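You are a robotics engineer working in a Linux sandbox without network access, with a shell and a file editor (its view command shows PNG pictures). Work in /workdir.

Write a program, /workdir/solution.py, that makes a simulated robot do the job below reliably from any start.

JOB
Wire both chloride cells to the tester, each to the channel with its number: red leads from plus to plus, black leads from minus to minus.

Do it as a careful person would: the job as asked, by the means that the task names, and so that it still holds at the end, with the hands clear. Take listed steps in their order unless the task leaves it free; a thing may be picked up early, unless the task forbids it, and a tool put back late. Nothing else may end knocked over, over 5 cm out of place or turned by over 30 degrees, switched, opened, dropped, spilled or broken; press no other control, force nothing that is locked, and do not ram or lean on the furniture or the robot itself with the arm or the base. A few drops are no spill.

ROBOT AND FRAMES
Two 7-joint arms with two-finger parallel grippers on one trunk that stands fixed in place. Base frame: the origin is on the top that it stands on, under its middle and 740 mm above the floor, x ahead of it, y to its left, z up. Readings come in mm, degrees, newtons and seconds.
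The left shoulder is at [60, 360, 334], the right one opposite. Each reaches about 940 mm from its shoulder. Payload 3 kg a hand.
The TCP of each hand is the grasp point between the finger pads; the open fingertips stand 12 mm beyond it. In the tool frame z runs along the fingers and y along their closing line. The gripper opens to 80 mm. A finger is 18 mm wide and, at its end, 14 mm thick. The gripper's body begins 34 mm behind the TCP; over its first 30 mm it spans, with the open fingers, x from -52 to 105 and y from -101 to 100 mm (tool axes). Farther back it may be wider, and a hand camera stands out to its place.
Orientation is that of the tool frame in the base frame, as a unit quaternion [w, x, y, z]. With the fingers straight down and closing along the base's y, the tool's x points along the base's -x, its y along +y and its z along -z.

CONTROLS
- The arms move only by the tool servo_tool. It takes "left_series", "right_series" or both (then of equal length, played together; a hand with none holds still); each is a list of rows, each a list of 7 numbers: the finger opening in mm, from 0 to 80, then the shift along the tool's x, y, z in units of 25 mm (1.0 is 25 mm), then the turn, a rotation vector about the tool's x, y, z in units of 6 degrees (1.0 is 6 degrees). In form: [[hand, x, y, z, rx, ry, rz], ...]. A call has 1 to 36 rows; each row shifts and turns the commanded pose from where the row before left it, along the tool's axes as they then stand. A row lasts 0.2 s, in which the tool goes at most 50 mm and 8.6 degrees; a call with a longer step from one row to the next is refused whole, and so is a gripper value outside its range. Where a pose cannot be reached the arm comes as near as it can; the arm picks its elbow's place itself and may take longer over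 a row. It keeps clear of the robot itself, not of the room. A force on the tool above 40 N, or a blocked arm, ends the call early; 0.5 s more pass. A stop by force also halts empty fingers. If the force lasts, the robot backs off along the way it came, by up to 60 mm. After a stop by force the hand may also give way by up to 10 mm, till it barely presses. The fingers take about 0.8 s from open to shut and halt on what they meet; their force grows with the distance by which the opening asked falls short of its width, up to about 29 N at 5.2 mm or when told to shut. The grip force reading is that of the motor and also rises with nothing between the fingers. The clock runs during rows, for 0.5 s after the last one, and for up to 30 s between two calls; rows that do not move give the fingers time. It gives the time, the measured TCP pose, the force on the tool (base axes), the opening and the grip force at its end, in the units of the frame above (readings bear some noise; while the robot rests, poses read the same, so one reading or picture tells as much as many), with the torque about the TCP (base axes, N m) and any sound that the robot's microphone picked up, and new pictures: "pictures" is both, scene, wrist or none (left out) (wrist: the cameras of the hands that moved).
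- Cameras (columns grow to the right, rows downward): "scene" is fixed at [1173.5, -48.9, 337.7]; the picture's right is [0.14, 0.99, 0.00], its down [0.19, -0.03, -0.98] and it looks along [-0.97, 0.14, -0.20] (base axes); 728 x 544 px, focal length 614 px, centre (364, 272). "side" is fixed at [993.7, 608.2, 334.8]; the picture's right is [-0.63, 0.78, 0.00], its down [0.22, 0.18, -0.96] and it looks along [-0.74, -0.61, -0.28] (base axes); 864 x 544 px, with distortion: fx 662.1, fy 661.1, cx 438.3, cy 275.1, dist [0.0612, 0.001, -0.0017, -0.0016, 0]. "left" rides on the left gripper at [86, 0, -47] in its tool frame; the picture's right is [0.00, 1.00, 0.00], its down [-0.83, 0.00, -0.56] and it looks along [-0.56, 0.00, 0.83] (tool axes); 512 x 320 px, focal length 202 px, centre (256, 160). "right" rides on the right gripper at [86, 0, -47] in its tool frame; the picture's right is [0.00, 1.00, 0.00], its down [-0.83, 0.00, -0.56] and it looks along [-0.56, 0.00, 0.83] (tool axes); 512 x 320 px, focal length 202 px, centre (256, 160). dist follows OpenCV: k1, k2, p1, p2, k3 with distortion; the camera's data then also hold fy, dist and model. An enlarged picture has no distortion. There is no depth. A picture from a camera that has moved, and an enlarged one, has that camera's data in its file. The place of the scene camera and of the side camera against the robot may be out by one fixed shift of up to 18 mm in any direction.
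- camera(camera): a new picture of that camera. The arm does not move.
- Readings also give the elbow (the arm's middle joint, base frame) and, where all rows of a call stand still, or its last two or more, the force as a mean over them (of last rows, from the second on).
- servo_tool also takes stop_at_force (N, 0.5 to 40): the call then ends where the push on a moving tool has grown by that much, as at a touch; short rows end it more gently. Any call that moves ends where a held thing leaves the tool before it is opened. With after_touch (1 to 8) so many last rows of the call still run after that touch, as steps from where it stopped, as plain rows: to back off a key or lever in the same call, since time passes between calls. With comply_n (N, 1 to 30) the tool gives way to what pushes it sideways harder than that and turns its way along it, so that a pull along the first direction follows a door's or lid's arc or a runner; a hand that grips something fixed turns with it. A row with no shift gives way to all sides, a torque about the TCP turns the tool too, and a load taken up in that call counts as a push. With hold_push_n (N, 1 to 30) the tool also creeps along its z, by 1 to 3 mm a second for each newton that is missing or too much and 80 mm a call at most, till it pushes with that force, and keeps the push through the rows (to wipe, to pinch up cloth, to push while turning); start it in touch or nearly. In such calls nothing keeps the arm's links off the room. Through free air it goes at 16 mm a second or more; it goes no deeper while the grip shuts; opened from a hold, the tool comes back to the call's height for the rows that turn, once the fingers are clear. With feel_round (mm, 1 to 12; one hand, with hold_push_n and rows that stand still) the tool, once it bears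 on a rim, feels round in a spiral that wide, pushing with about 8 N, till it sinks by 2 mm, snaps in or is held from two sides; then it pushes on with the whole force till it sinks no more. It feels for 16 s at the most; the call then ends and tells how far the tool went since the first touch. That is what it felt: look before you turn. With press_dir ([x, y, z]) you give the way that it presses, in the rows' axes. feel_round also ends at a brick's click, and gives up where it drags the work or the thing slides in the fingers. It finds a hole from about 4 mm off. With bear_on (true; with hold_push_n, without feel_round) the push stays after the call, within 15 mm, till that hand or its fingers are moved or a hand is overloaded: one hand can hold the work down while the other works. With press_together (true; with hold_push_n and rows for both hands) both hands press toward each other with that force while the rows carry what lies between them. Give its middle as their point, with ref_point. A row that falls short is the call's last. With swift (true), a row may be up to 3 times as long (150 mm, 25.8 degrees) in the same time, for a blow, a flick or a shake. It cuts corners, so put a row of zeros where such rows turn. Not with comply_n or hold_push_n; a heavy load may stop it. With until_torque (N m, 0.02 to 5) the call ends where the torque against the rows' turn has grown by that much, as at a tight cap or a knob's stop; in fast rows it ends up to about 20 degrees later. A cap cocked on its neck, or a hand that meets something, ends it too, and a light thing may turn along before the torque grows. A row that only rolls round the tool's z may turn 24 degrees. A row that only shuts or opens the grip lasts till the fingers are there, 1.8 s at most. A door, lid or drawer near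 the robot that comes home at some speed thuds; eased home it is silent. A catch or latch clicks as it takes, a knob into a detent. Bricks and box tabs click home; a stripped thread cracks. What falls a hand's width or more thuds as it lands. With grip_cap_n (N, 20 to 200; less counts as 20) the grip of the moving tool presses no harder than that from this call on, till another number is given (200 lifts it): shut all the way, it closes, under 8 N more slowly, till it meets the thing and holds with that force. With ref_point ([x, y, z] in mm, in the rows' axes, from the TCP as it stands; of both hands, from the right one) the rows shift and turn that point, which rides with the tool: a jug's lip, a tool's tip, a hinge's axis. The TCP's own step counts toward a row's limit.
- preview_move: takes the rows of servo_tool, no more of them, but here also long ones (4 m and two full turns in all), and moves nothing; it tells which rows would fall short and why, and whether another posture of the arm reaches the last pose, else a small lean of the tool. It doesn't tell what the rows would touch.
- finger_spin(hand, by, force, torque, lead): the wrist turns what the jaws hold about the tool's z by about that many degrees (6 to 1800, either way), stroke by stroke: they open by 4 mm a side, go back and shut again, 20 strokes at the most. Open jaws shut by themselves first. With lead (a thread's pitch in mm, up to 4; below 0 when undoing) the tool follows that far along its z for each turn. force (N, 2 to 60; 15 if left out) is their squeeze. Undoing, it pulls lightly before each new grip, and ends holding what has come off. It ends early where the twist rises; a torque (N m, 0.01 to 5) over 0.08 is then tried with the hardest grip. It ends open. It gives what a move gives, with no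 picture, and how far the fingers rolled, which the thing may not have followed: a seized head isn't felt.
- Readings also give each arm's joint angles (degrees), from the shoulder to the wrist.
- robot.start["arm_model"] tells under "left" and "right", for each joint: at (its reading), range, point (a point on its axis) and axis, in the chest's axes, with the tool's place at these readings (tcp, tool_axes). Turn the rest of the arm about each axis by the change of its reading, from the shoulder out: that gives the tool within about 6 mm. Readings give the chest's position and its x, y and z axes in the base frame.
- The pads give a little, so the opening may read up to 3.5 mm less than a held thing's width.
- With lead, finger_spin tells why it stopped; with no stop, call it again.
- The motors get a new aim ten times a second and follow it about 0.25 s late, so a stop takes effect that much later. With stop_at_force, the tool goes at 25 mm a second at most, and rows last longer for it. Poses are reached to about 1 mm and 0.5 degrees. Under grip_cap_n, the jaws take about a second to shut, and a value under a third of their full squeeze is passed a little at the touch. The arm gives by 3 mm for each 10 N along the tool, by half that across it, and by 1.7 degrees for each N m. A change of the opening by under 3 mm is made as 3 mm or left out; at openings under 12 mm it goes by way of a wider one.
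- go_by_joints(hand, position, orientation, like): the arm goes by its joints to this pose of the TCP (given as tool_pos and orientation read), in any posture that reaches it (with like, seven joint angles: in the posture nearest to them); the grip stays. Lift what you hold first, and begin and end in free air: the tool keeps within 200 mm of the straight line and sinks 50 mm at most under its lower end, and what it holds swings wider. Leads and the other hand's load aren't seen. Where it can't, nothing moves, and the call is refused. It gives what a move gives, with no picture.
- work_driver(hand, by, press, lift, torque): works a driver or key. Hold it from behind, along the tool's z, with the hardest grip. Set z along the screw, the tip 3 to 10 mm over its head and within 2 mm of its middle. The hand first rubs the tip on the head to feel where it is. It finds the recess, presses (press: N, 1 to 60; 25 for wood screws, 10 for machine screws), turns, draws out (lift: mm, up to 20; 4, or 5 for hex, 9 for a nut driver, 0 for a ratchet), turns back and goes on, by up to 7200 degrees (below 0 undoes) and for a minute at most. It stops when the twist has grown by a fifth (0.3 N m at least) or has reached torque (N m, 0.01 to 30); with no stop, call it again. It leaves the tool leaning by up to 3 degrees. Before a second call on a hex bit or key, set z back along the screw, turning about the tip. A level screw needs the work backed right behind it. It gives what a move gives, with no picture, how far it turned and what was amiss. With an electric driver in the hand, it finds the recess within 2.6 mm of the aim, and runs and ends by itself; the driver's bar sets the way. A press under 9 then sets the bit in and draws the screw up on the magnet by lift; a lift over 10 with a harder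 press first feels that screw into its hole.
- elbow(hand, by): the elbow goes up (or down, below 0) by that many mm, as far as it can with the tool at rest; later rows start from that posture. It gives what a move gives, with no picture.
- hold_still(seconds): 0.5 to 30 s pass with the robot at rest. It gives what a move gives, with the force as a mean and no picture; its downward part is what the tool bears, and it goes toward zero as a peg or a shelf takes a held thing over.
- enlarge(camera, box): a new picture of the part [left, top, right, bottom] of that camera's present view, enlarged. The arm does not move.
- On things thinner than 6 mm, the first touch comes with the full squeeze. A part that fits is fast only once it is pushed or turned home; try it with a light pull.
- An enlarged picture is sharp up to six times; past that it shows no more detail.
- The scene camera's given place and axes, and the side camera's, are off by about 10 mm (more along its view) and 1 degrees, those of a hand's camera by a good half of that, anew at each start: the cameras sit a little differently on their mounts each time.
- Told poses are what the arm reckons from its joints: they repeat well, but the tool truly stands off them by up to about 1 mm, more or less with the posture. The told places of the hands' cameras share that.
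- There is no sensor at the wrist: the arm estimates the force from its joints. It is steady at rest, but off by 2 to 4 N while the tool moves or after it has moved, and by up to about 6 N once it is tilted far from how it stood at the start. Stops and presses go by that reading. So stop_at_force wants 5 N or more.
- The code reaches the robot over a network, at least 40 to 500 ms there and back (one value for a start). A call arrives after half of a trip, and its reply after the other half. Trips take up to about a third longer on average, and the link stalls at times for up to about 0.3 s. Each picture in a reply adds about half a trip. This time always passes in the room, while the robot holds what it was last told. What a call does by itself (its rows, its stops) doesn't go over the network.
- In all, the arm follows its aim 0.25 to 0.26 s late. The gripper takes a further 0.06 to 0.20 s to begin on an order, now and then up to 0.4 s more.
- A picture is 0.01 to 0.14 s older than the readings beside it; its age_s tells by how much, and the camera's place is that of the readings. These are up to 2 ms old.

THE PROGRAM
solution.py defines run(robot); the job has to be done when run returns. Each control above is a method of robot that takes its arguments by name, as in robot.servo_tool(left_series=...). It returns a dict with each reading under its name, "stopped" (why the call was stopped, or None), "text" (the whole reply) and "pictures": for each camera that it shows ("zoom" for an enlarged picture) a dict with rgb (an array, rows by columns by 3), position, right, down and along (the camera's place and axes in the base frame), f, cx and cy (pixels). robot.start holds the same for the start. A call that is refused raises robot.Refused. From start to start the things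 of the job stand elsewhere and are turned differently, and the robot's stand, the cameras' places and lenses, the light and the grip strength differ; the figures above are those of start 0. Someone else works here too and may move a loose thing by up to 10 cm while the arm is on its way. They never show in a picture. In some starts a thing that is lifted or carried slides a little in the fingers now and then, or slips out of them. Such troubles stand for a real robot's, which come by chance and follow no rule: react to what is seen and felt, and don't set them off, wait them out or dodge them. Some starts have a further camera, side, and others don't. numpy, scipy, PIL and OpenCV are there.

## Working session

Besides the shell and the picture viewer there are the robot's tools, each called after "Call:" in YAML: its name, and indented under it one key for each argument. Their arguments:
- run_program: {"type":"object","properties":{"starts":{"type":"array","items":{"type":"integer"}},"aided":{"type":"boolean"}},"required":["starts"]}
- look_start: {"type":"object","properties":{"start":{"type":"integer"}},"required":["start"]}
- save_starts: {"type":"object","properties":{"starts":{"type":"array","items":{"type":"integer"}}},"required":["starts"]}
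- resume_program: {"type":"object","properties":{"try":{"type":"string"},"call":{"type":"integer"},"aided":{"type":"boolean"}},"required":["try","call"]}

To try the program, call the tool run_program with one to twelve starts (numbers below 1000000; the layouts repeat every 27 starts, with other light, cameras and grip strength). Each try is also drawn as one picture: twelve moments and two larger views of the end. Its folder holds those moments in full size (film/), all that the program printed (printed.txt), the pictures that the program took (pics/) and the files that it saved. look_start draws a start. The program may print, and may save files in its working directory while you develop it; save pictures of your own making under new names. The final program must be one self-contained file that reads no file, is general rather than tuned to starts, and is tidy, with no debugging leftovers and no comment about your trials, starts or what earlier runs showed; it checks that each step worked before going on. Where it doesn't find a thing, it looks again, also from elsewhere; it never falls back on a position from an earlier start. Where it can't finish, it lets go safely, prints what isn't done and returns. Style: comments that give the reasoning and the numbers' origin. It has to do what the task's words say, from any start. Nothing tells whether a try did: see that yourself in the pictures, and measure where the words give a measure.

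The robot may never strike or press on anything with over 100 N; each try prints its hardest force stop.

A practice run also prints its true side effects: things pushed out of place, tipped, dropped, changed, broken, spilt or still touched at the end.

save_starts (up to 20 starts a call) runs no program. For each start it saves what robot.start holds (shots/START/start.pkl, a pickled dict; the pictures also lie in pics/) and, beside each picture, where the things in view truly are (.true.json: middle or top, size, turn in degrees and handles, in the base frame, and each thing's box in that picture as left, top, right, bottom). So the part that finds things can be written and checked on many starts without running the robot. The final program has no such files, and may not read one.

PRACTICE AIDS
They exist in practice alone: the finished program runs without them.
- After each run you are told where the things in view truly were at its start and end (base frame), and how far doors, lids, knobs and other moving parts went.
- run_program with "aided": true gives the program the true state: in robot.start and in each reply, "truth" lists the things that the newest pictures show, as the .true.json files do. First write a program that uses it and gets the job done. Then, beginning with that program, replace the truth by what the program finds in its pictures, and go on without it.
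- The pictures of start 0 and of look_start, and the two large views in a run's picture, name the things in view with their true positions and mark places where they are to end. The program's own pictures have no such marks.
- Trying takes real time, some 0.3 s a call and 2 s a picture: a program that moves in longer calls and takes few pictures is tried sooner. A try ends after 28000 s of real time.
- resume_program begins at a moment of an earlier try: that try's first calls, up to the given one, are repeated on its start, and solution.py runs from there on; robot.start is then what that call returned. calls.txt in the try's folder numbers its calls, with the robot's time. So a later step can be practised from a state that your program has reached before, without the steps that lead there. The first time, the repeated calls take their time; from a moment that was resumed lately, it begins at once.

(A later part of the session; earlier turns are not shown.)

Call:
run_program:
  starts: [0,1,2,3,5,6]
  aided: true

```text
start 0: the program ran to its end; ended at 400 s after 257 calls; force stops 0; side effects: none; picture: runs/017_start0/film.png
truly, at the start (base frame, mm): black lead middle [509.0, -234.0, 3.0]; black plug middle [408.0, -304.0, 7.0], turned 94.0 degrees; black plug middle [399.0, -181.0, 7.0], turned 94.0 degrees; red lead middle [492.0, 121.0, 4.0]; red plug middle [425.0, 19.0, 7.0], turned 116.0 degrees; red plug middle [369.0, 129.0, 7.0], turned 117.0 degrees; black lead middle [551.0, 26.0, 3.0]; black plug middle [447.0, -40.0, 7.0], turned 92.0 degrees; black plug middle [443.0, 84.0, 7.0], turned 92.0 degrees; red lead middle [534.0, 419.0, 3.0]; red plug middle [477.0, 310.0, 7.0], turned 122.0 degrees; red plug middle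 [411.0, 415.0, 7.0], turned 122.0 degrees; chloride cell middle [242.0, 318.0, 72.0], turned 88.0 degrees; chloride cell middle [235.0, -205.0, 72.0], turned 92.0 degrees
truly, at the end (base frame, mm): black lead middle [509.0, -234.0, 3.0]; black plug middle [408.0, -304.0, 7.0], turned 94.0 degrees; black plug middle [399.0, -181.0, 7.0], turned 94.0 degrees; red lead middle [472.0, 63.0, 4.0]; red plug middle [365.0, 12.0, 7.0], turned 83.0 degrees; red plug middle [367.0, 128.0, 7.0], turned 88.0 degrees; black lead middle [551.0, 26.0, 3.0]; black plug middle [447.0, -40.0, 7.0], turned 92.0 degrees; black plug middle [443.0, 84.0, 7.0], turned 92.0 degrees; red lead middle [534.0, 419.0, 3.0]; red plug middle [477.0, 310.0, 7.0], turned 122.0 degrees; red plug middle [411.0, 415.0, 7.0], turned 122.0 degrees; chloride cell middle [235.0, -205.0, 72.0], turned 92.0 degrees; chloride cell middle [242.0, 318.0, 72.0], turned 88.0 degrees
grip right 29.1
gs d8.6 10.2 [ 0.   0.1 -0.3] 12(2,-4)@2.7,z0.6 15(-3,-1)@3.7,z0.7 wiggle
gr d9.0 12.1 [ 0.   0.1 -0.1] 12(0,-2)@0.8,z0.4 14(2,-3)@2.2,z0.8 wiggle
ss d9.3 11.7 [-0.  -0.2 -0.4] 12(-1,1)@2.9,z0.7 13(-1,-0)@7.9,z0.7 load
gs d9.6 12.3 [ 0.   0.  -0.2] 11(2,-4)@0.9,z0.2 14(1,-4)@1.3,z0.6 wiggle
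gr d10.0 11.7 [ 0.   0.1 -0.1] 12(1,-2)@1.3,z0.3 7(-0,0)@5.9,z0.0 load
ss d8.6 10.5 [-0.  -0.1 -0.3] 11(-1,-0)@2.2,z0.3 14(2,-2)@4.1,z0.4 wiggle
gs d7.7 11.3 [ 0.   0.1 -0.2] 11(1,-1)@2.2,z0.2 14(1,-1)@3.2,z0.4 wiggle
gr d8.0 11.3 [-0.  -0.1 -0.4] 12(3,-3)@1.8,z0.4 9(2,2)@6.5,z0.0 load
ss d8.9 10.6 [-0.  -0.2 -0.1] 12(-0,0)@2.4,z0.4 14(0,-0)@4.4,z0.3 wiggle

start 1: the program ran to its end; ended at 412 s after 237 calls; force stops 0; side effects: none; picture: runs/017_start1/film.png
truly, at the start (base frame, mm): black lead middle [470.0, -68.0, 3.0]; black plug middle [349.0, -80.0, 7.0], turned 66.0 degrees; black plug middle [402.0, 39.0, 7.0], turned 60.0 degrees; red lead middle [492.0, 72.0, 4.0]; red plug middle [414.0, -27.0, 7.0], turned 113.0 degrees; red plug middle [370.0, 105.0, 7.0], turned 104.0 degrees; black lead middle [493.0, 255.0, 3.0]; black plug middle [377.0, 215.0, 7.0], turned 78.0 degrees; black plug middle [401.0, 336.0, 7.0], turned 78.0 degrees; red lead middle [607.0, 287.0, -1.0]; red plug middle [494.0, 237.0, 7.0], turned 84.0 degrees; red plug middle [510.0, 359.0, 6.0], turned 84.0 degrees; chloride cell middle [255.0, 415.0, 72.0], turned 80.0 degrees
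truly, at the end (base frame, mm): black lead middle [470.0, -68.0, 3.0]; black plug middle [349.0, -80.0, 7.0], turned 66.0 degrees; black plug middle [402.0, 39.0, 7.0], turned 60.0 degrees; red lead middle [476.0, 76.0, 4.0]; red plug middle [409.0, -30.0, 7.0], turned 113.0 degrees; red plug middle [347.0, 113.0, 7.0], turned 103.0 degrees; black lead middle [493.0, 255.0, 3.0]; black plug middle [377.0, 215.0, 7.0], turned 78.0 degrees; black plug middle [401.0, 336.0, 7.0], turned 78.0 degrees; red lead middle [607.0, 287.0, -1.0]; red plug middle [494.0, 237.0, 7.0], turned 84.0 degrees; red plug middle [510.0, 359.0, 6.0], turned 84.0 degrees; chloride cell middle [162.0, -108.0, 72.0], turned 114.0 degrees; chloride cell middle [255.0, 415.0, 72.0], turned 80.0 degrees
grip right 39.8
gs d9.2 12.0 [-0.  -0.1  0.2] 12(2,-1)@1.5,z0.2 8(2,-1)@6.0,z-0.1 load
gr d8.9 12.1 [-0.  -1.  -0.4] 11(-1,-0)@1.4,z0.1 wiggle
ss d8.2 11.4 [-0.  -0.8 -0.8] 11(6,2)@1.5,z0.0 16(7,-0)@3.2,z0.5 wiggle
gs d9.7 11.7 [-0.  -0.9 -0.2] 11(-2,-3)@1.2,z0.2 14(2,-3)@2.1,z0.4 12(-2,0)@6.5,z0.2 load
gr d9.2 11.6 [-0.  -0.7  0.1] 12(1,2)@2.4,z0.2 wiggle
ss d11.1 12.3 [-0.  -0.9 -0.1] 11(3,2)@1.0,z0.3 14(4,-0)@2.7,z-0.4 wiggle
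T the pin does not find the hole

start 2: the program ran to its end; ended at 477 s after 259 calls; force stops 0; side effects: none; picture: runs/017_start2/film.png
truly, at the start (base frame, mm): black lead middle [514.0, -317.0, 3.0]; black plug middle [457.0, -426.0, 7.0], turned 122.0 degrees; black plug middle [391.0, -321.0, 7.0], turned 122.0 degrees; red lead middle [538.0, -86.0, 4.0]; red plug middle [468.0, -188.0, 7.0], turned 118.0 degrees; red plug middle [421.0, -83.0, 7.0], turned 121.0 degrees; black lead middle [525.0, 26.0, 3.0]; black plug middle [421.0, -25.0, 7.0], turned 82.0 degrees; black plug middle [419.0, 96.0, 7.0], turned 84.0 degrees; red lead middle [518.0, 262.0, 3.0]; red plug middle [410.0, 205.0, 7.0], turned 88.0 degrees; red plug middle [415.0, 328.0, 7.0], turned 88.0 degrees; chloride cell middle [241.0, -321.0, 72.0], turned 91.0 degrees
truly, at the end (base frame, mm): black lead middle [514.0, -317.0, 3.0]; black plug middle [457.0, -426.0, 7.0], turned 122.0 degrees; black plug middle [391.0, -321.0, 7.0], turned 122.0 degrees; red lead middle [527.0, -75.0, 4.0]; red plug middle [469.0, -187.0, 7.0], turned 125.0 degrees; red plug middle [412.0, -84.0, 7.0], turned 129.0 degrees; black lead middle [488.0, 5.0, 4.0]; black plug middle [367.0, -2.0, 6.0], turned 63.0 degrees; black plug middle [416.0, 99.0, 7.0], turned 72.0 degrees; red lead middle [518.0, 262.0, 3.0]; red plug middle [410.0, 205.0, 7.0], turned 88.0 degrees; red plug middle [415.0, 328.0, 7.0], turned 88.0 degrees; chloride cell middle [257.0, 220.0, 72.0], turned 71.0 degrees; chloride cell middle [241.0, -321.0, 72.0], turned 91.0 degrees
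grip right 29.1
gs d9.2 10.6 [ 0.  -0.4  0.7] 12(-1,-1)@0.0,z0.1 15(1,-5)@1.9,z-0.3 20(0,-4)@3.5,z-0.1 wiggle
gr d11.3 12.2 [ 0.  -0.1  0.4] 13(1,-1)@1.6,z0.4 wiggle
ss d9.7 12.3 [-0.   0.4  0.8] 13(-1,-1)@1.5,z-0.2 14(-0,0)@2.8,z-0.1 wiggle
gs d11.6 11.5 [-0.   0.3  0.7] 12(3,-1)@1.6,z0.3 15(1,-1)@2.5,z0.0 wiggle
gr d10.7 12.5 [-0.   0.6  0.1] 11(1,1)@0.5,z0.1 14(-0,-1)@2.0,z0.5 wiggle
ss d8.6 12.0 [-0.   0.5  0.3] 11(-1,-1)@1.8,z-0.1 14(-1,-0)@3.1,z0.2 wiggle
gs d8.6 11.7 [-0.   0.3  0.5] 12(3,-2)@1.6,z0.4 14(1,-2)@2.5,z0.3 wiggle
gr d11.3 12.5 [-0.   0.2  0.2] 12(-1,-1)@0.8,z0.1 15(1,2)@2.3,z0.4 wiggle
ss d11.3 12.1 [-0.   0.3  0.3] 12(0,0)@2.3,z0.4 10(-0,1)@6.7,z-0.3 load

start 3: the program ran to its end; ended at 374 s after 255 calls; force stops 0; side effects: none; picture: runs/017_start3/film.png
truly, at the start (base frame, mm): black lead middle [551.0, -101.0, 3.0]; black plug middle [451.0, -172.0, 7.0], turned 95.0 degrees; black plug middle [441.0, -48.0, 7.0], turned 95.0 degrees; red lead middle [547.0, 108.0, 4.0]; red plug middle [425.0, 94.0, 7.0], turned 66.0 degrees; red plug middle [475.0, 207.0, 6.0], turned 67.0 degrees; black lead middle [527.0, 219.0, 3.0]; black plug middle [422.0, 155.0, 7.0], turned 90.0 degrees; black plug middle [419.0, 279.0, 7.0], turned 91.0 degrees; red lead middle [563.0, 489.0, 3.0]; red plug middle [502.0, 383.0, 7.0], turned 120.0 degrees; red plug middle [440.0, 490.0, 7.0], turned 120.0 degrees; chloride cell middle [253.0, 407.0, 72.0], turned 106.0 degrees
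truly, at the end (base frame, mm): black lead middle [551.0, -101.0, 3.0]; black plug middle [451.0, -172.0, 7.0], turned 95.0 degrees; black plug middle [441.0, -48.0, 7.0], turned 95.0 degrees; red lead middle [504.0, 110.0, 4.0]; red plug middle [367.0, 104.0, 7.0], turned 66.0 degrees; red plug middle [473.0, 236.0, 6.0], turned 46.0 degrees; black lead middle [527.0, 219.0, 3.0]; black plug middle [422.0, 155.0, 7.0], turned 90.0 degrees; black plug middle [419.0, 279.0, 7.0], turned 91.0 degrees; red lead middle [563.0, 489.0, 3.0]; red plug middle [502.0, 383.0, 7.0], turned 120.0 degrees; red plug middle [440.0, 490.0, 7.0], turned 120.0 degrees; chloride cell middle [173.0, -120.0, 72.0], turned 115.0 degrees; chloride cell middle [253.0, 407.0, 72.0], turned 106.0 degrees
grip right 24.3
gs d11.4 11.3 [-0.  -0.3  0.4] 11(1,-2)@1.3,z0.2 7(3,2)@6.3,z-0.3 load
gr d9.0 12.1 [-0.  -0.1  0. ] 12(1,-1)@1.7,z0.6 wiggle
ss d11.2 12.2 [-0.  -0.1  0.2] 13(-1,1)@2.5,z0.1 wiggle
gs d9.3 11.7 [ 0.   0.  -0.6] 11(-0,-1)@2.0,z-0.2 8(-2,3)@6.9,z-0.1 load
gr d8.7 12.1 [ 0.   0.2 -0.5] 13(-1,-1)@2.0,z0.3 wiggle
ss d11.6 12.0 [-0.  -0.2 -0.3] 13(-1,0)@2.7,z-0.6 wiggle
gs d9.5 12.2 [-0.  -0.2 -0.4] 11(2,1)@1.5,z0.3 6(2,3)@5.6,z0.4 load
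gr d8.3 11.8 [-0.  -0.5  0.2] 12(2,-2)@0.4,z0.1 wiggle
ss d8.7 12.1 [-0.  -0.2  0.2] 12(0,2)@2.5,z0.0 9(1,2)@7.8,z-0.7 load

start 5: the program ran to its end; ended at 350 s after 234 calls; force stops 0; side effects: none; picture: runs/017_start5/film.png
truly, at the start (base frame, mm): black lead middle [562.0, -106.0, 4.0]; black plug middle [472.0, -186.0, 7.0], turned 104.0 degrees; black plug middle [444.0, -69.0, 6.0], turned 97.0 degrees; red lead middle [491.0, -86.0, 3.0]; red plug middle [367.0, -88.0, 7.0], turned 60.0 degrees; red plug middle [431.0, 18.0, 7.0], turned 63.0 degrees; black lead middle [506.0, 97.0, 3.0]; black plug middle [383.0, 93.0, 7.0], turned 61.0 degrees; black plug middle [443.0, 202.0, 7.0], turned 61.0 degrees; red lead middle [559.0, 342.0, 3.0]; red plug middle [460.0, 270.0, 7.0], turned 96.0 degrees; red plug middle [448.0, 394.0, 7.0], turned 96.0 degrees; chloride cell middle [263.0, 320.0, 72.0], turned 94.0 degrees
truly, at the end (base frame, mm): black lead middle [560.0, -101.0, 3.0]; black plug middle [472.0, -186.0, 7.0], turned 103.0 degrees; black plug middle [443.0, -68.0, 6.0], turned 104.0 degrees; red lead middle [484.0, -38.0, 7.0]; red plug middle [368.0, 12.0, 6.0], turned 48.0 degrees; red plug middle [443.0, 48.0, 6.0], turned 68.0 degrees; black lead middle [506.0, 97.0, 3.0]; black plug middle [383.0, 93.0, 7.0], turned 61.0 degrees; black plug middle [443.0, 202.0, 7.0], turned 61.0 degrees; red lead middle [559.0, 342.0, 3.0]; red plug middle [460.0, 270.0, 7.0], turned 96.0 degrees; red plug middle [448.0, 394.0, 7.0], turned 96.0 degrees; chloride cell middle [228.0, -248.0, 72.0], turned 120.0 degrees; chloride cell middle [263.0, 320.0, 72.0], turned 94.0 degrees
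grip right 33.8
gs d8.8 12.9 [-0.  -0.5  0. ] 13(3,-2)@1.6,z0.3 14(0,-2)@2.2,z0.2 wiggle
gr d8.1 11.9 [-0.  -0.4  0.1] 12(3,-0)@0.9,z0.0 wiggle
ss d11.5 12.8 [-0.  -0.2 -0.4] 12(1,-0)@2.4,z0.9 wiggle
gs d9.4 11.7 [-0.  -0.3 -0.1] 12(1,-1)@1.9,z0.2 wiggle
gr d8.7 12.3 [-0.  -0.3 -0.1] 12(-1,-0)@1.0,z0.3 wiggle
ss d7.1 12.6 [-0.  -0.3  0.3] 12(2,0)@1.5,z0.2 8(2,-0)@6.1,z-0.1 load
gs d7.8 12.2 [-0.  -0.3 -0.1] 12(1,-1)@1.6,z0.6 10(1,0)@6.0,z0.0 load
gr d9.1 12.1 [-0.  -0.1  0.1] 11(-1,-0)@1.1,z0.3 wiggle
ss d9.1 12.9 [-0.  -0.1  0.4] 13(2,0)@2.7,z0.8 wiggle

start 6: the program ran to its end; ended at 382 s after 244 calls; force stops 0; side effects: none; picture: runs/017_start6/film.png
truly, at the start (base frame, mm): black lead middle [492.0, -128.0, 3.0]; black plug middle [377.0, -171.0, 7.0], turned 80.0 degrees; black plug middle [398.0, -49.0, 7.0], turned 80.0 degrees; red lead middle [524.0, -35.0, 4.0]; red plug middle [438.0, -122.0, 6.0], turned 106.0 degrees; red plug middle [405.0, -3.0, 7.0], turned 105.0 degrees; black lead middle [498.0, 188.0, 3.0]; black plug middle [403.0, 110.0, 7.0], turned 99.0 degrees; black plug middle [383.0, 232.0, 7.0], turned 99.0 degrees; red lead middle [461.0, 393.0, 3.0]; red plug middle [367.0, 315.0, 7.0], turned 99.0 degrees; red plug middle [347.0, 438.0, 7.0], turned 99.0 degrees; chloride cell middle [237.0, 314.0, 72.0], turned 78.0 degrees
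truly, at the end (base frame, mm): black lead middle [492.0, -128.0, 3.0]; black plug middle [377.0, -171.0, 7.0], turned 80.0 degrees; black plug middle [398.0, -49.0, 7.0], turned 80.0 degrees; red lead middle [494.0, -13.0, 4.0]; red plug middle [433.0, -124.0, 6.0], turned 119.0 degrees; red plug middle [365.0, 16.0, 7.0], turned 107.0 degrees; black lead middle [498.0, 188.0, 3.0]; black plug middle [403.0, 110.0, 7.0], turned 99.0 degrees; black plug middle [383.0, 232.0, 7.0], turned 99.0 degrees; red lead middle [461.0, 393.0, 3.0]; red plug middle [367.0, 315.0, 7.0], turned 99.0 degrees; red plug middle [347.0, 438.0, 7.0], turned 99.0 degrees; chloride cell middle [235.0, -226.0, 72.0], turned 95.0 degrees; chloride cell middle [237.0, 314.0, 72.0], turned 78.0 degrees
grip right 37.0
gs d9.3 11.8 [-0.  -0.1 -0.3] 12(-1,1)@1.5,z0.3 7(-3,2)@6.1,z0.2 load
gr d9.1 11.6 [-0.  -0.4  0.2] 13(-1,2)@2.0,z0.3 wiggle
ss d8.8 12.0 [-0.  -0.3  0.1] 12(-1,2)@1.9,z0.7 10(-0,4)@6.8,z0.2 load
gs d9.2 11.5 [-0.  -0.1 -0. ] 12(-2,1)@1.2,z0.0 14(-0,-1)@2.5,z0.4 wiggle
gr d9.3 12.1 [-0.  -0.4 -0.4] 13(-1,1)@1.8,z0.4 wiggle
ss d11.5 11.8 [-0.  -0.6 -0.6] 11(-1,2)@2.7,z-0.1 wiggle
gs d9.5 12.4 [ 0.   0.  -0.7] 12(2,3)@1.6,z0.4 8(1,6)@6.3,z0.2 load
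gr d9.0 12.2 [-0.  -0.1 -0.6] 12(-5,0)@1.3,z0.1 wiggle
ss d11.7 12.8 [-0.  -0.1 -0.2] 13(-0,2)@1.6,z0.5 wiggle
```

```bash
cd /workdir && sed -n 74,135p runs/016_start0/log.txt | cut -c1-190; grep -n -B22 -A6 "## TROUBLE the left hand was stopped" runs/016_start0/log.txt | cut -c1-190
```

```text
 100.4 c79 v21      r move<travel<inspect 3 [ 383.  -246.6   80.9] y2.1 l40.1 w23.7 F [-1.1  0.8  0.2]  
 100.4 c80 v22 follow_housing [H[ 301.1 -202.1    2.3]] -> 0.9
 100.4 c81 v23 inspect [cell 1 minus] -> 4.0
 100.4 c81 v23 ## SEAT cell 1 minus False 4.0
 103.1 c82 v23      r move<travel<map_bench 9 [ 562.2 -243.7  240.6] y0.3 l36.1 w79.9 F [-1.5  0.2 -0.4]  
 103.1 c83 v24 loose_ends [map[30], Wire(cell 1 minus), []]
 104.8 c84 v24      r move<travel<map_bench 3 [ 562.4 -280.9  241.7] y-0.4 l36.0 w79.9 F [-1.4  0.9 -1.2]  
 107.4 c86 v25      r move<travel<map_bench 8 [561.3 -60.5 240.3] y-0.0 l36.1 w79.9 F [-0.9 -0.3  0.2]  
 110.0 c88 v26      r move<travel<map_bench 8 [518.6 159.1 252.1] y0.0 l23.9 w79.9 F [ 0.9 -0.3 -1.1]  
 115.3 c90 v27      r move<travel<park 21 [ 431.9 -559.5  290. ] y-0.0 l40.2 w79.9 F [ 0.6  2.1 -0.2]  
 117.5 c91 v27      l move<travel<map_bench 8 [562.5 378.8 240.5] y0.1 l36.1 w79.9 F [-0.2  3.   0. ]  
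 117.5 c92 v28 loose_ends [map[4, 33, 35], Wire(cell 1 minus), [Plug(b [ 387.6 -179.1] 6 s0.99)]]
 117.5 c92 v28 find_lead [Wire(cell 1 minus)] -> [map[4, 33, 35], [Plug(b [ 387.6 -179.1] 6 s0.99)]]
 117.5 c92 v28 plug_grip [map[4, 33, 35], Plug(b [ 387.6 -179.1] 6 s0.99)] -> Pose([ 412.3 -176.5   15. ] y6 l40)
 122.3 c93 v28      l move<travel<hover_look 17 [ 410.9 -176.6   90.9] y6.0 l40.1 w79.9 F [-0.7  2.4  0.6]  
 122.3 c94 v29 hover_look [map[4, 33, 35], Plug(b [ 387.6 -179.1] 6 s0.99)] -> [Plug(b [ 385.7 -180.6] 9 s1.00), True]
 122.3 c94 v29 plug_grip [map[4, 33, 35], Plug(b [ 385.7 -180.6] 9 s1.00)] -> Pose([ 410.2 -176.5   15. ] y9 l40)
 124.8 c95 v29      l move<travel<pinch 4 [ 410.7 -175.5   24.7] y9.4 l40.0 w24.1 F [0.9 0.9 1.7]  
 126.8 c96 v29      l nudge<pinch 7 [ 411.  -176.7   15.3] y9.4 l40.0 w24.1 F [0.3 1.8 2.4] stopped in row 7 (left hand): the force on the tool changed by as much as was asked; the commanded
 128.4 c97 v29      l grip<pinch 3 [ 410.9 -176.7   15.3] y9.4 l40.0 w11.1 F [0.1 1.7 1.5]  
 128.4 c97 v29 pinch [Pose([ 410.2 -176.5   15. ] y9 l40), [10.4, 13.6]] -> None
 130.6 c98 v29      l move<travel<find_hole 8 [ 386.5 -247.4   73.9] y1.8 l40.0 w11.1 F [-1.5  2.5  1.5]  
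 130.6 c99 v30 follow_housing [H[ 300.4 -202.7    1.8]] -> 2.0
 132.6 c100 v30      l settle<find_hole 6 [ 360.4 -249.9   61. ] y2.3 l39.2 w11.1 F [18.9  1.8 10.2]  
 133.8 c101 v30      l settle<find_hole 3 [ 352.6 -249.9   55.9] y2.4 l39.4 w11.5 F [26.2  1.1 11.9]  
 134.8 c102 v30      l settle<find_hole 2 [ 340.1 -251.1   55.4] y1.5 l40.7 w11.5 F [14.1  4.  18.2]  snap
 134.8 c103 v31 fit_held [view, Plug(b [ 314.5 -251.5] 1 s1.00)] -> None
 134.8 c103 v31 find_hole [cell 1 minus, [13.9  0.3 23.1]] !! the plug has slipped in the fingers
 136.3 c104 v31      l move<lay_back 4 [ 349.9 -252.    51.8] y0.9 l41.7 w11.5 F [-2.9  2.2 15. ]  
 136.3 c104 v31 free_place [map[4, 33, 35], Wire(cell 1 minus), [ 410.3 -247.7   45. ]] -> Plug(b [ 396.  -219.7] 0 s1.00)
 138.8 c105 v31      l move<travel<set_down 9 [ 406.7 -217.9   26.9] y-0.2 l39.6 w11.5 F [-1.1  2.   1.5]  
 140.6 c106 v31      l nudge<set_down<lay_back 6 [ 421.1 -219.6   16.5] y-0.2 l39.5 w11.5 F [-0.4  1.2  1.9]  
 142.0 c107 v31      l grip<let_go<set_down 3 [ 421.1 -219.6   16.5] y-0.2 l39.5 w24.4 F [-0.3  1.3  1.3]  
 143.2 c108 v31      l move<let_go<set_down 3 [ 420.5 -219.    45.7] y-0.1 l39.6 w24.4 F [-0.4  2.2  1.8]  
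 145.2 c109 v31      l move<travel<face_view 7 [ 424.9 -153.2  142.7] y22.0 l57.9 w24.4 F [0.1 0.4 1.8]  
 145.2 c110 v32 relocate [H[ 298.8 -203.9    1.9]] -> None
 145.2 c110 v32 lay_back [map[4, 33, 35], Wire(cell 1 minus), cell 1 minus] -> None
 145.2 c110 v32 ## TROUBLE the plug has slipped in the fingers
 150.2 c111 v32      l move<travel<park 21 [430.3 560.4 289.1] y0.1 l39.9 w24.4 F [-1.2  1.   1.7]  
 153.3 c112 v32      r move<travel<map_bench 12 [ 562.1 -218.8  241.4] y0.1 l36.1 w79.9 F [-1.2  0.   0.4]  
 153.3 c113 v33 loose_ends [map[5, 17, 19, 33], Wire(cell 1 minus), []]
 155.4 c114 v33      r move<travel<map_bench 4 [ 560.8 -281.3  241.7] y-0.0 l35.7 w79.9 F [-0.3  0.6  0.8]  
 157.9 c116 v34      r move<travel<map_bench 8 [562.8 -60.  241.7] y-0.0 l36.1 w79.9 F [ 0.2 -2.6 -1.1]  
 160.4 c118 v35      r move<travel<map_bench 8 [518.8 158.5 252.5] y-0.2 l24.0 w79.9 F [ 0.5 -1.2 -0.3]  
 165.5 c120 v36      r move<travel<park 21 [ 433.9 -559.8  289.6] y0.2 l39.9 w79.9 F [0.7 1.8 1.6]  
 167.7 c121 v36      l move<travel<map_bench 8 [561.6 378.5 240.6] y-0.2 l36.2 w79.9 F [-0.8  2.   0.6]  
 167.7 c122 v37 loose_ends [map[3, 39, 41], Wire(cell 1 minus), [Plug(b [ 397.6 -211.9] -6 s0.98)]]
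 167.7 c122 v37 find_lead [Wire(cell 1 minus)] -> [map[3, 39, 41], [Plug(b [ 397.6 -211.9] -6 s0.98)]]
 167.7 c122 v37 plug_grip [map[3, 39, 41], Plug(b [ 397.6 -211.9] -6 s0.98)] -> Pose([ 422.3 -214.5   15. ] y-6 l40)
 170.8 c123 v37      l move<travel<park 8 [429.2 559.9 288.7] y-0.1 l39.6 w79.9 F [-0.1  1.5  1. ]  
 174.0 c124 v37      r move<travel<hover_look 12 [ 421.3 -214.8   87.7] y-5.7 l40.2 w79.9 F [-0.8 -1.8  1.1]  
 174.0 c125 v38 hover_look [map[3, 39, 41], Plug(b [ 397.6 -211.9] -6 s0.98)] -> [Plug(b [ 398.7 -211.4] -3 s1.00), True]
 174.0 c125 v38 plug_grip [map[3, 39, 41], Plug(b [ 398.7 -211.4] -3 s1.00)] -> Pose([ 423.4 -212.9   15. ] y-3 l40)
 176.0 c126 v38      r move<travel<pinch 4 [ 424.6 -213.7   25. ] y-4.0 l40.1 w23.7 F [-1.5  0.3  0.9]  
 177.9 c127 v38      r nudge<pinch 7 [ 423.3 -213.4   15.1] y-4.0 l40.0 w23.7 F [0.4 0.5 0.5] stopped in row 7 (right hand): the force on the tool changed by as much as was asked; the comman
 179.3 c128 v38      r grip<pinch 3 [ 423.3 -213.4   15.1] y-4.0 l40.0 w11.1 F [0.5 0.8 0.1]  
 179.3 c128 v38 pinch [Pose([ 423.4 -212.9   15. ] y-3 l40), [10.4, 13.6]] -> None
 181.3 c129 v38      r move<travel<find_hole 7 [ 383.5 -249.4   73.5] y1.4 l39.9 w11.1 F [0.3 0.9 0.3]  
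 181.3 c130 v39 follow_housing [H[ 298.2 -204.     1.2]] -> 1.9
 183.3 c131 v39      r settle<find_hole 6 [ 356.5 -249.7   58.5] y1.2 l39.1 w11.1 F [14.8  1.3  9.3]  
 184.5 c132 v39      r settle<find_hole 3 [ 346.4 -249.2   55. ] y1.6 l40.1 w11.1 F [13.7  0.2 12.6]  
 185.5 c133 v39      r settle<find_hole 2 [ 346.  -250.    53.6] y1.2 l40.7 w11.1 F [ 8.   2.3 15.2]  
693- 886.1 c651 v147      l move<travel<set_down 10 [431.9 295.3  32.5] y-0.0 l40.1 w2.6 F [-1.3  3.2  1.6]  
694- 888.3 c652 v147      l nudge<set_down<tug 8 [446.4 294.7  16.9] y-0.0 l40.1 w2.6 F [-0.5  2.6  1.5]  
695- 889.7 c653 v147      l grip<let_go<set_down 3 [446.3 294.7  16.9] y-0.0 l40.1 w23.7 F [-0.4  2.8  1.1]  
696- 890.9 c654 v147      l move<let_go<set_down 3 [446.4 294.7  46.3] y-0.0 l40.1 w23.7 F [-0.9  2.5  0.6]  
697- 890.9 c654 v147 tug [map[2, 41, 43], Wire(channel 2 minus), Plug(b [322.6 264.8] -13 s1.00), cell 2 minus] -> None
698- 893.1 c655 v147      l move<travel<map_bench 8 [561.3 189.9 241.5] y-0.1 l35.7 w79.9 F [-0.3  1.5  1.4]  
699- 893.1 c656 v148 loose_ends [map[3], Wire(channel 2 minus), [Plug(b [407.4 320.5] -42 s0.95)]]
700- 893.1 c656 v148 find_lead [Wire(channel 2 minus)] -> [map[3], [Plug(b [407.4 320.5] -42 s0.95)]]
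701- 893.1 c656 v148 plug_grip [map[3], Plug(b [407.4 320.5] -42 s0.95)] -> Pose([425.8 303.9  15. ] y-42 l40)
702- 896.1 c657 v148      l move<travel<hover_look 9 [425.1 303.7  90.4] y-41.9 l39.9 w79.9 F [-2.3  1.2  1.2]  
703- 896.1 c658 v149 hover_look [map[3], Plug(b [407.4 320.5] -42 s0.95)] -> [Plug(b [408.9 321.7] -44 s1.00), True]
704- 896.1 c658 v149 plug_grip [map[3], Plug(b [408.9 321.7] -44 s1.00)] -> None
705- 896.1 c658 v149 tug_grip [map[3], Plug(b [408.9 321.7] -44 s1.00)] -> [Pose([412.4 319.8  14.4] y-59 l20), 8, 0]
706- 896.1 c658 v149 free_place [map[3], Wire(channel 2 minus), [420.  266.8], 8] -> Plug(b [382.  238.8] 0 s1.00)
707- 898.8 c659 v149      l move<travel<pinch 7 [413.  320.1  23.8] y-59.3 l20.1 w23.7 F [-0.6  1.   0.1]  
708- 900.6 c660 v149      l nudge<pinch 7 [413.  319.4  14.8] y-59.2 l20.0 w23.7 F [-0.6 -0.1  0.6] stopped in row 6 (left hand): the force on the tool passed its limit at 40 N (the readings
709- 902.0 c661 v149      l grip<pinch 3 [413.  319.5  14.8] y-59.2 l20.0 w11.1 F [-0.3  0.5  0. ]  
710- 902.0 c661 v149 pinch [Pose([412.4 319.8  14.4] y-59 l20), [2, 25]] -> None
711- 905.6 c662 v149      l move<travel<set_down 15 [370.1 239.4  52.4] y-0.2 l20.6 w11.1 F [-1.9  2.4  1.3] stopped in row 15 (left hand): the force on the tool passed its limit at 40 N (th
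712- 907.0 c663 v149      l grip<let_go<set_down 3 [370.1 239.4  52.4] y-0.2 l20.6 w24.1 F [-2.   2.4  1. ]  
713- 908.4 c664 v149      l move<let_go<set_down 4 [370.5 239.2  81.8] y-0.2 l20.5 w24.1 F [-1.6  0.7 -0.7]  
714- 908.4 c664 v149 tug [map[3], Wire(channel 2 minus), Plug(b [408.9 321.7] -44 s1.00), cell 2 minus] !! the left hand was stopped: stopped in row 15 (left hand): the force on the tool pas
715: 908.4 c664 v149 ## TROUBLE the left hand was stopped: stopped in row 15 (left hand): the force on the tool passed its limit at 40 N (the readings are from after the stop); the commanded
716- 911.4 c665 v149      l move<travel<map_bench 9 [563.1 163.9 241.2] y0.2 l36.0 w79.9 F [-1.1  2.1  0.9]  
717- 911.4 c666 v150 loose_ends [map[3], Wire(channel 2 minus), [Plug(b [380.4 289.3] -36 s0.95)]]
718- 911.4 c666 v150 find_lead [Wire(channel 2 minus)] -> [map[3], [Plug(b [380.4 289.3] -36 s0.95)]]
719- 911.4 c666 v150 plug_grip [map[3], Plug(b [380.4 289.3] -36 s0.95)] -> Pose([400.4 274.7  15. ] y-36 l40)
720- 914.4 c667 v150      l move<travel<hover_look 9 [400.1 274.   90.4] y-36.1 l39.9 w79.9 F [-0.7  1.1  1.2]  
721- 914.4 c668 v151 hover_look [map[3], Plug(b [380.4 289.3] -36 s0.95)] -> [Plug(b [381.1 290.1] -36 s1.00), True]
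```

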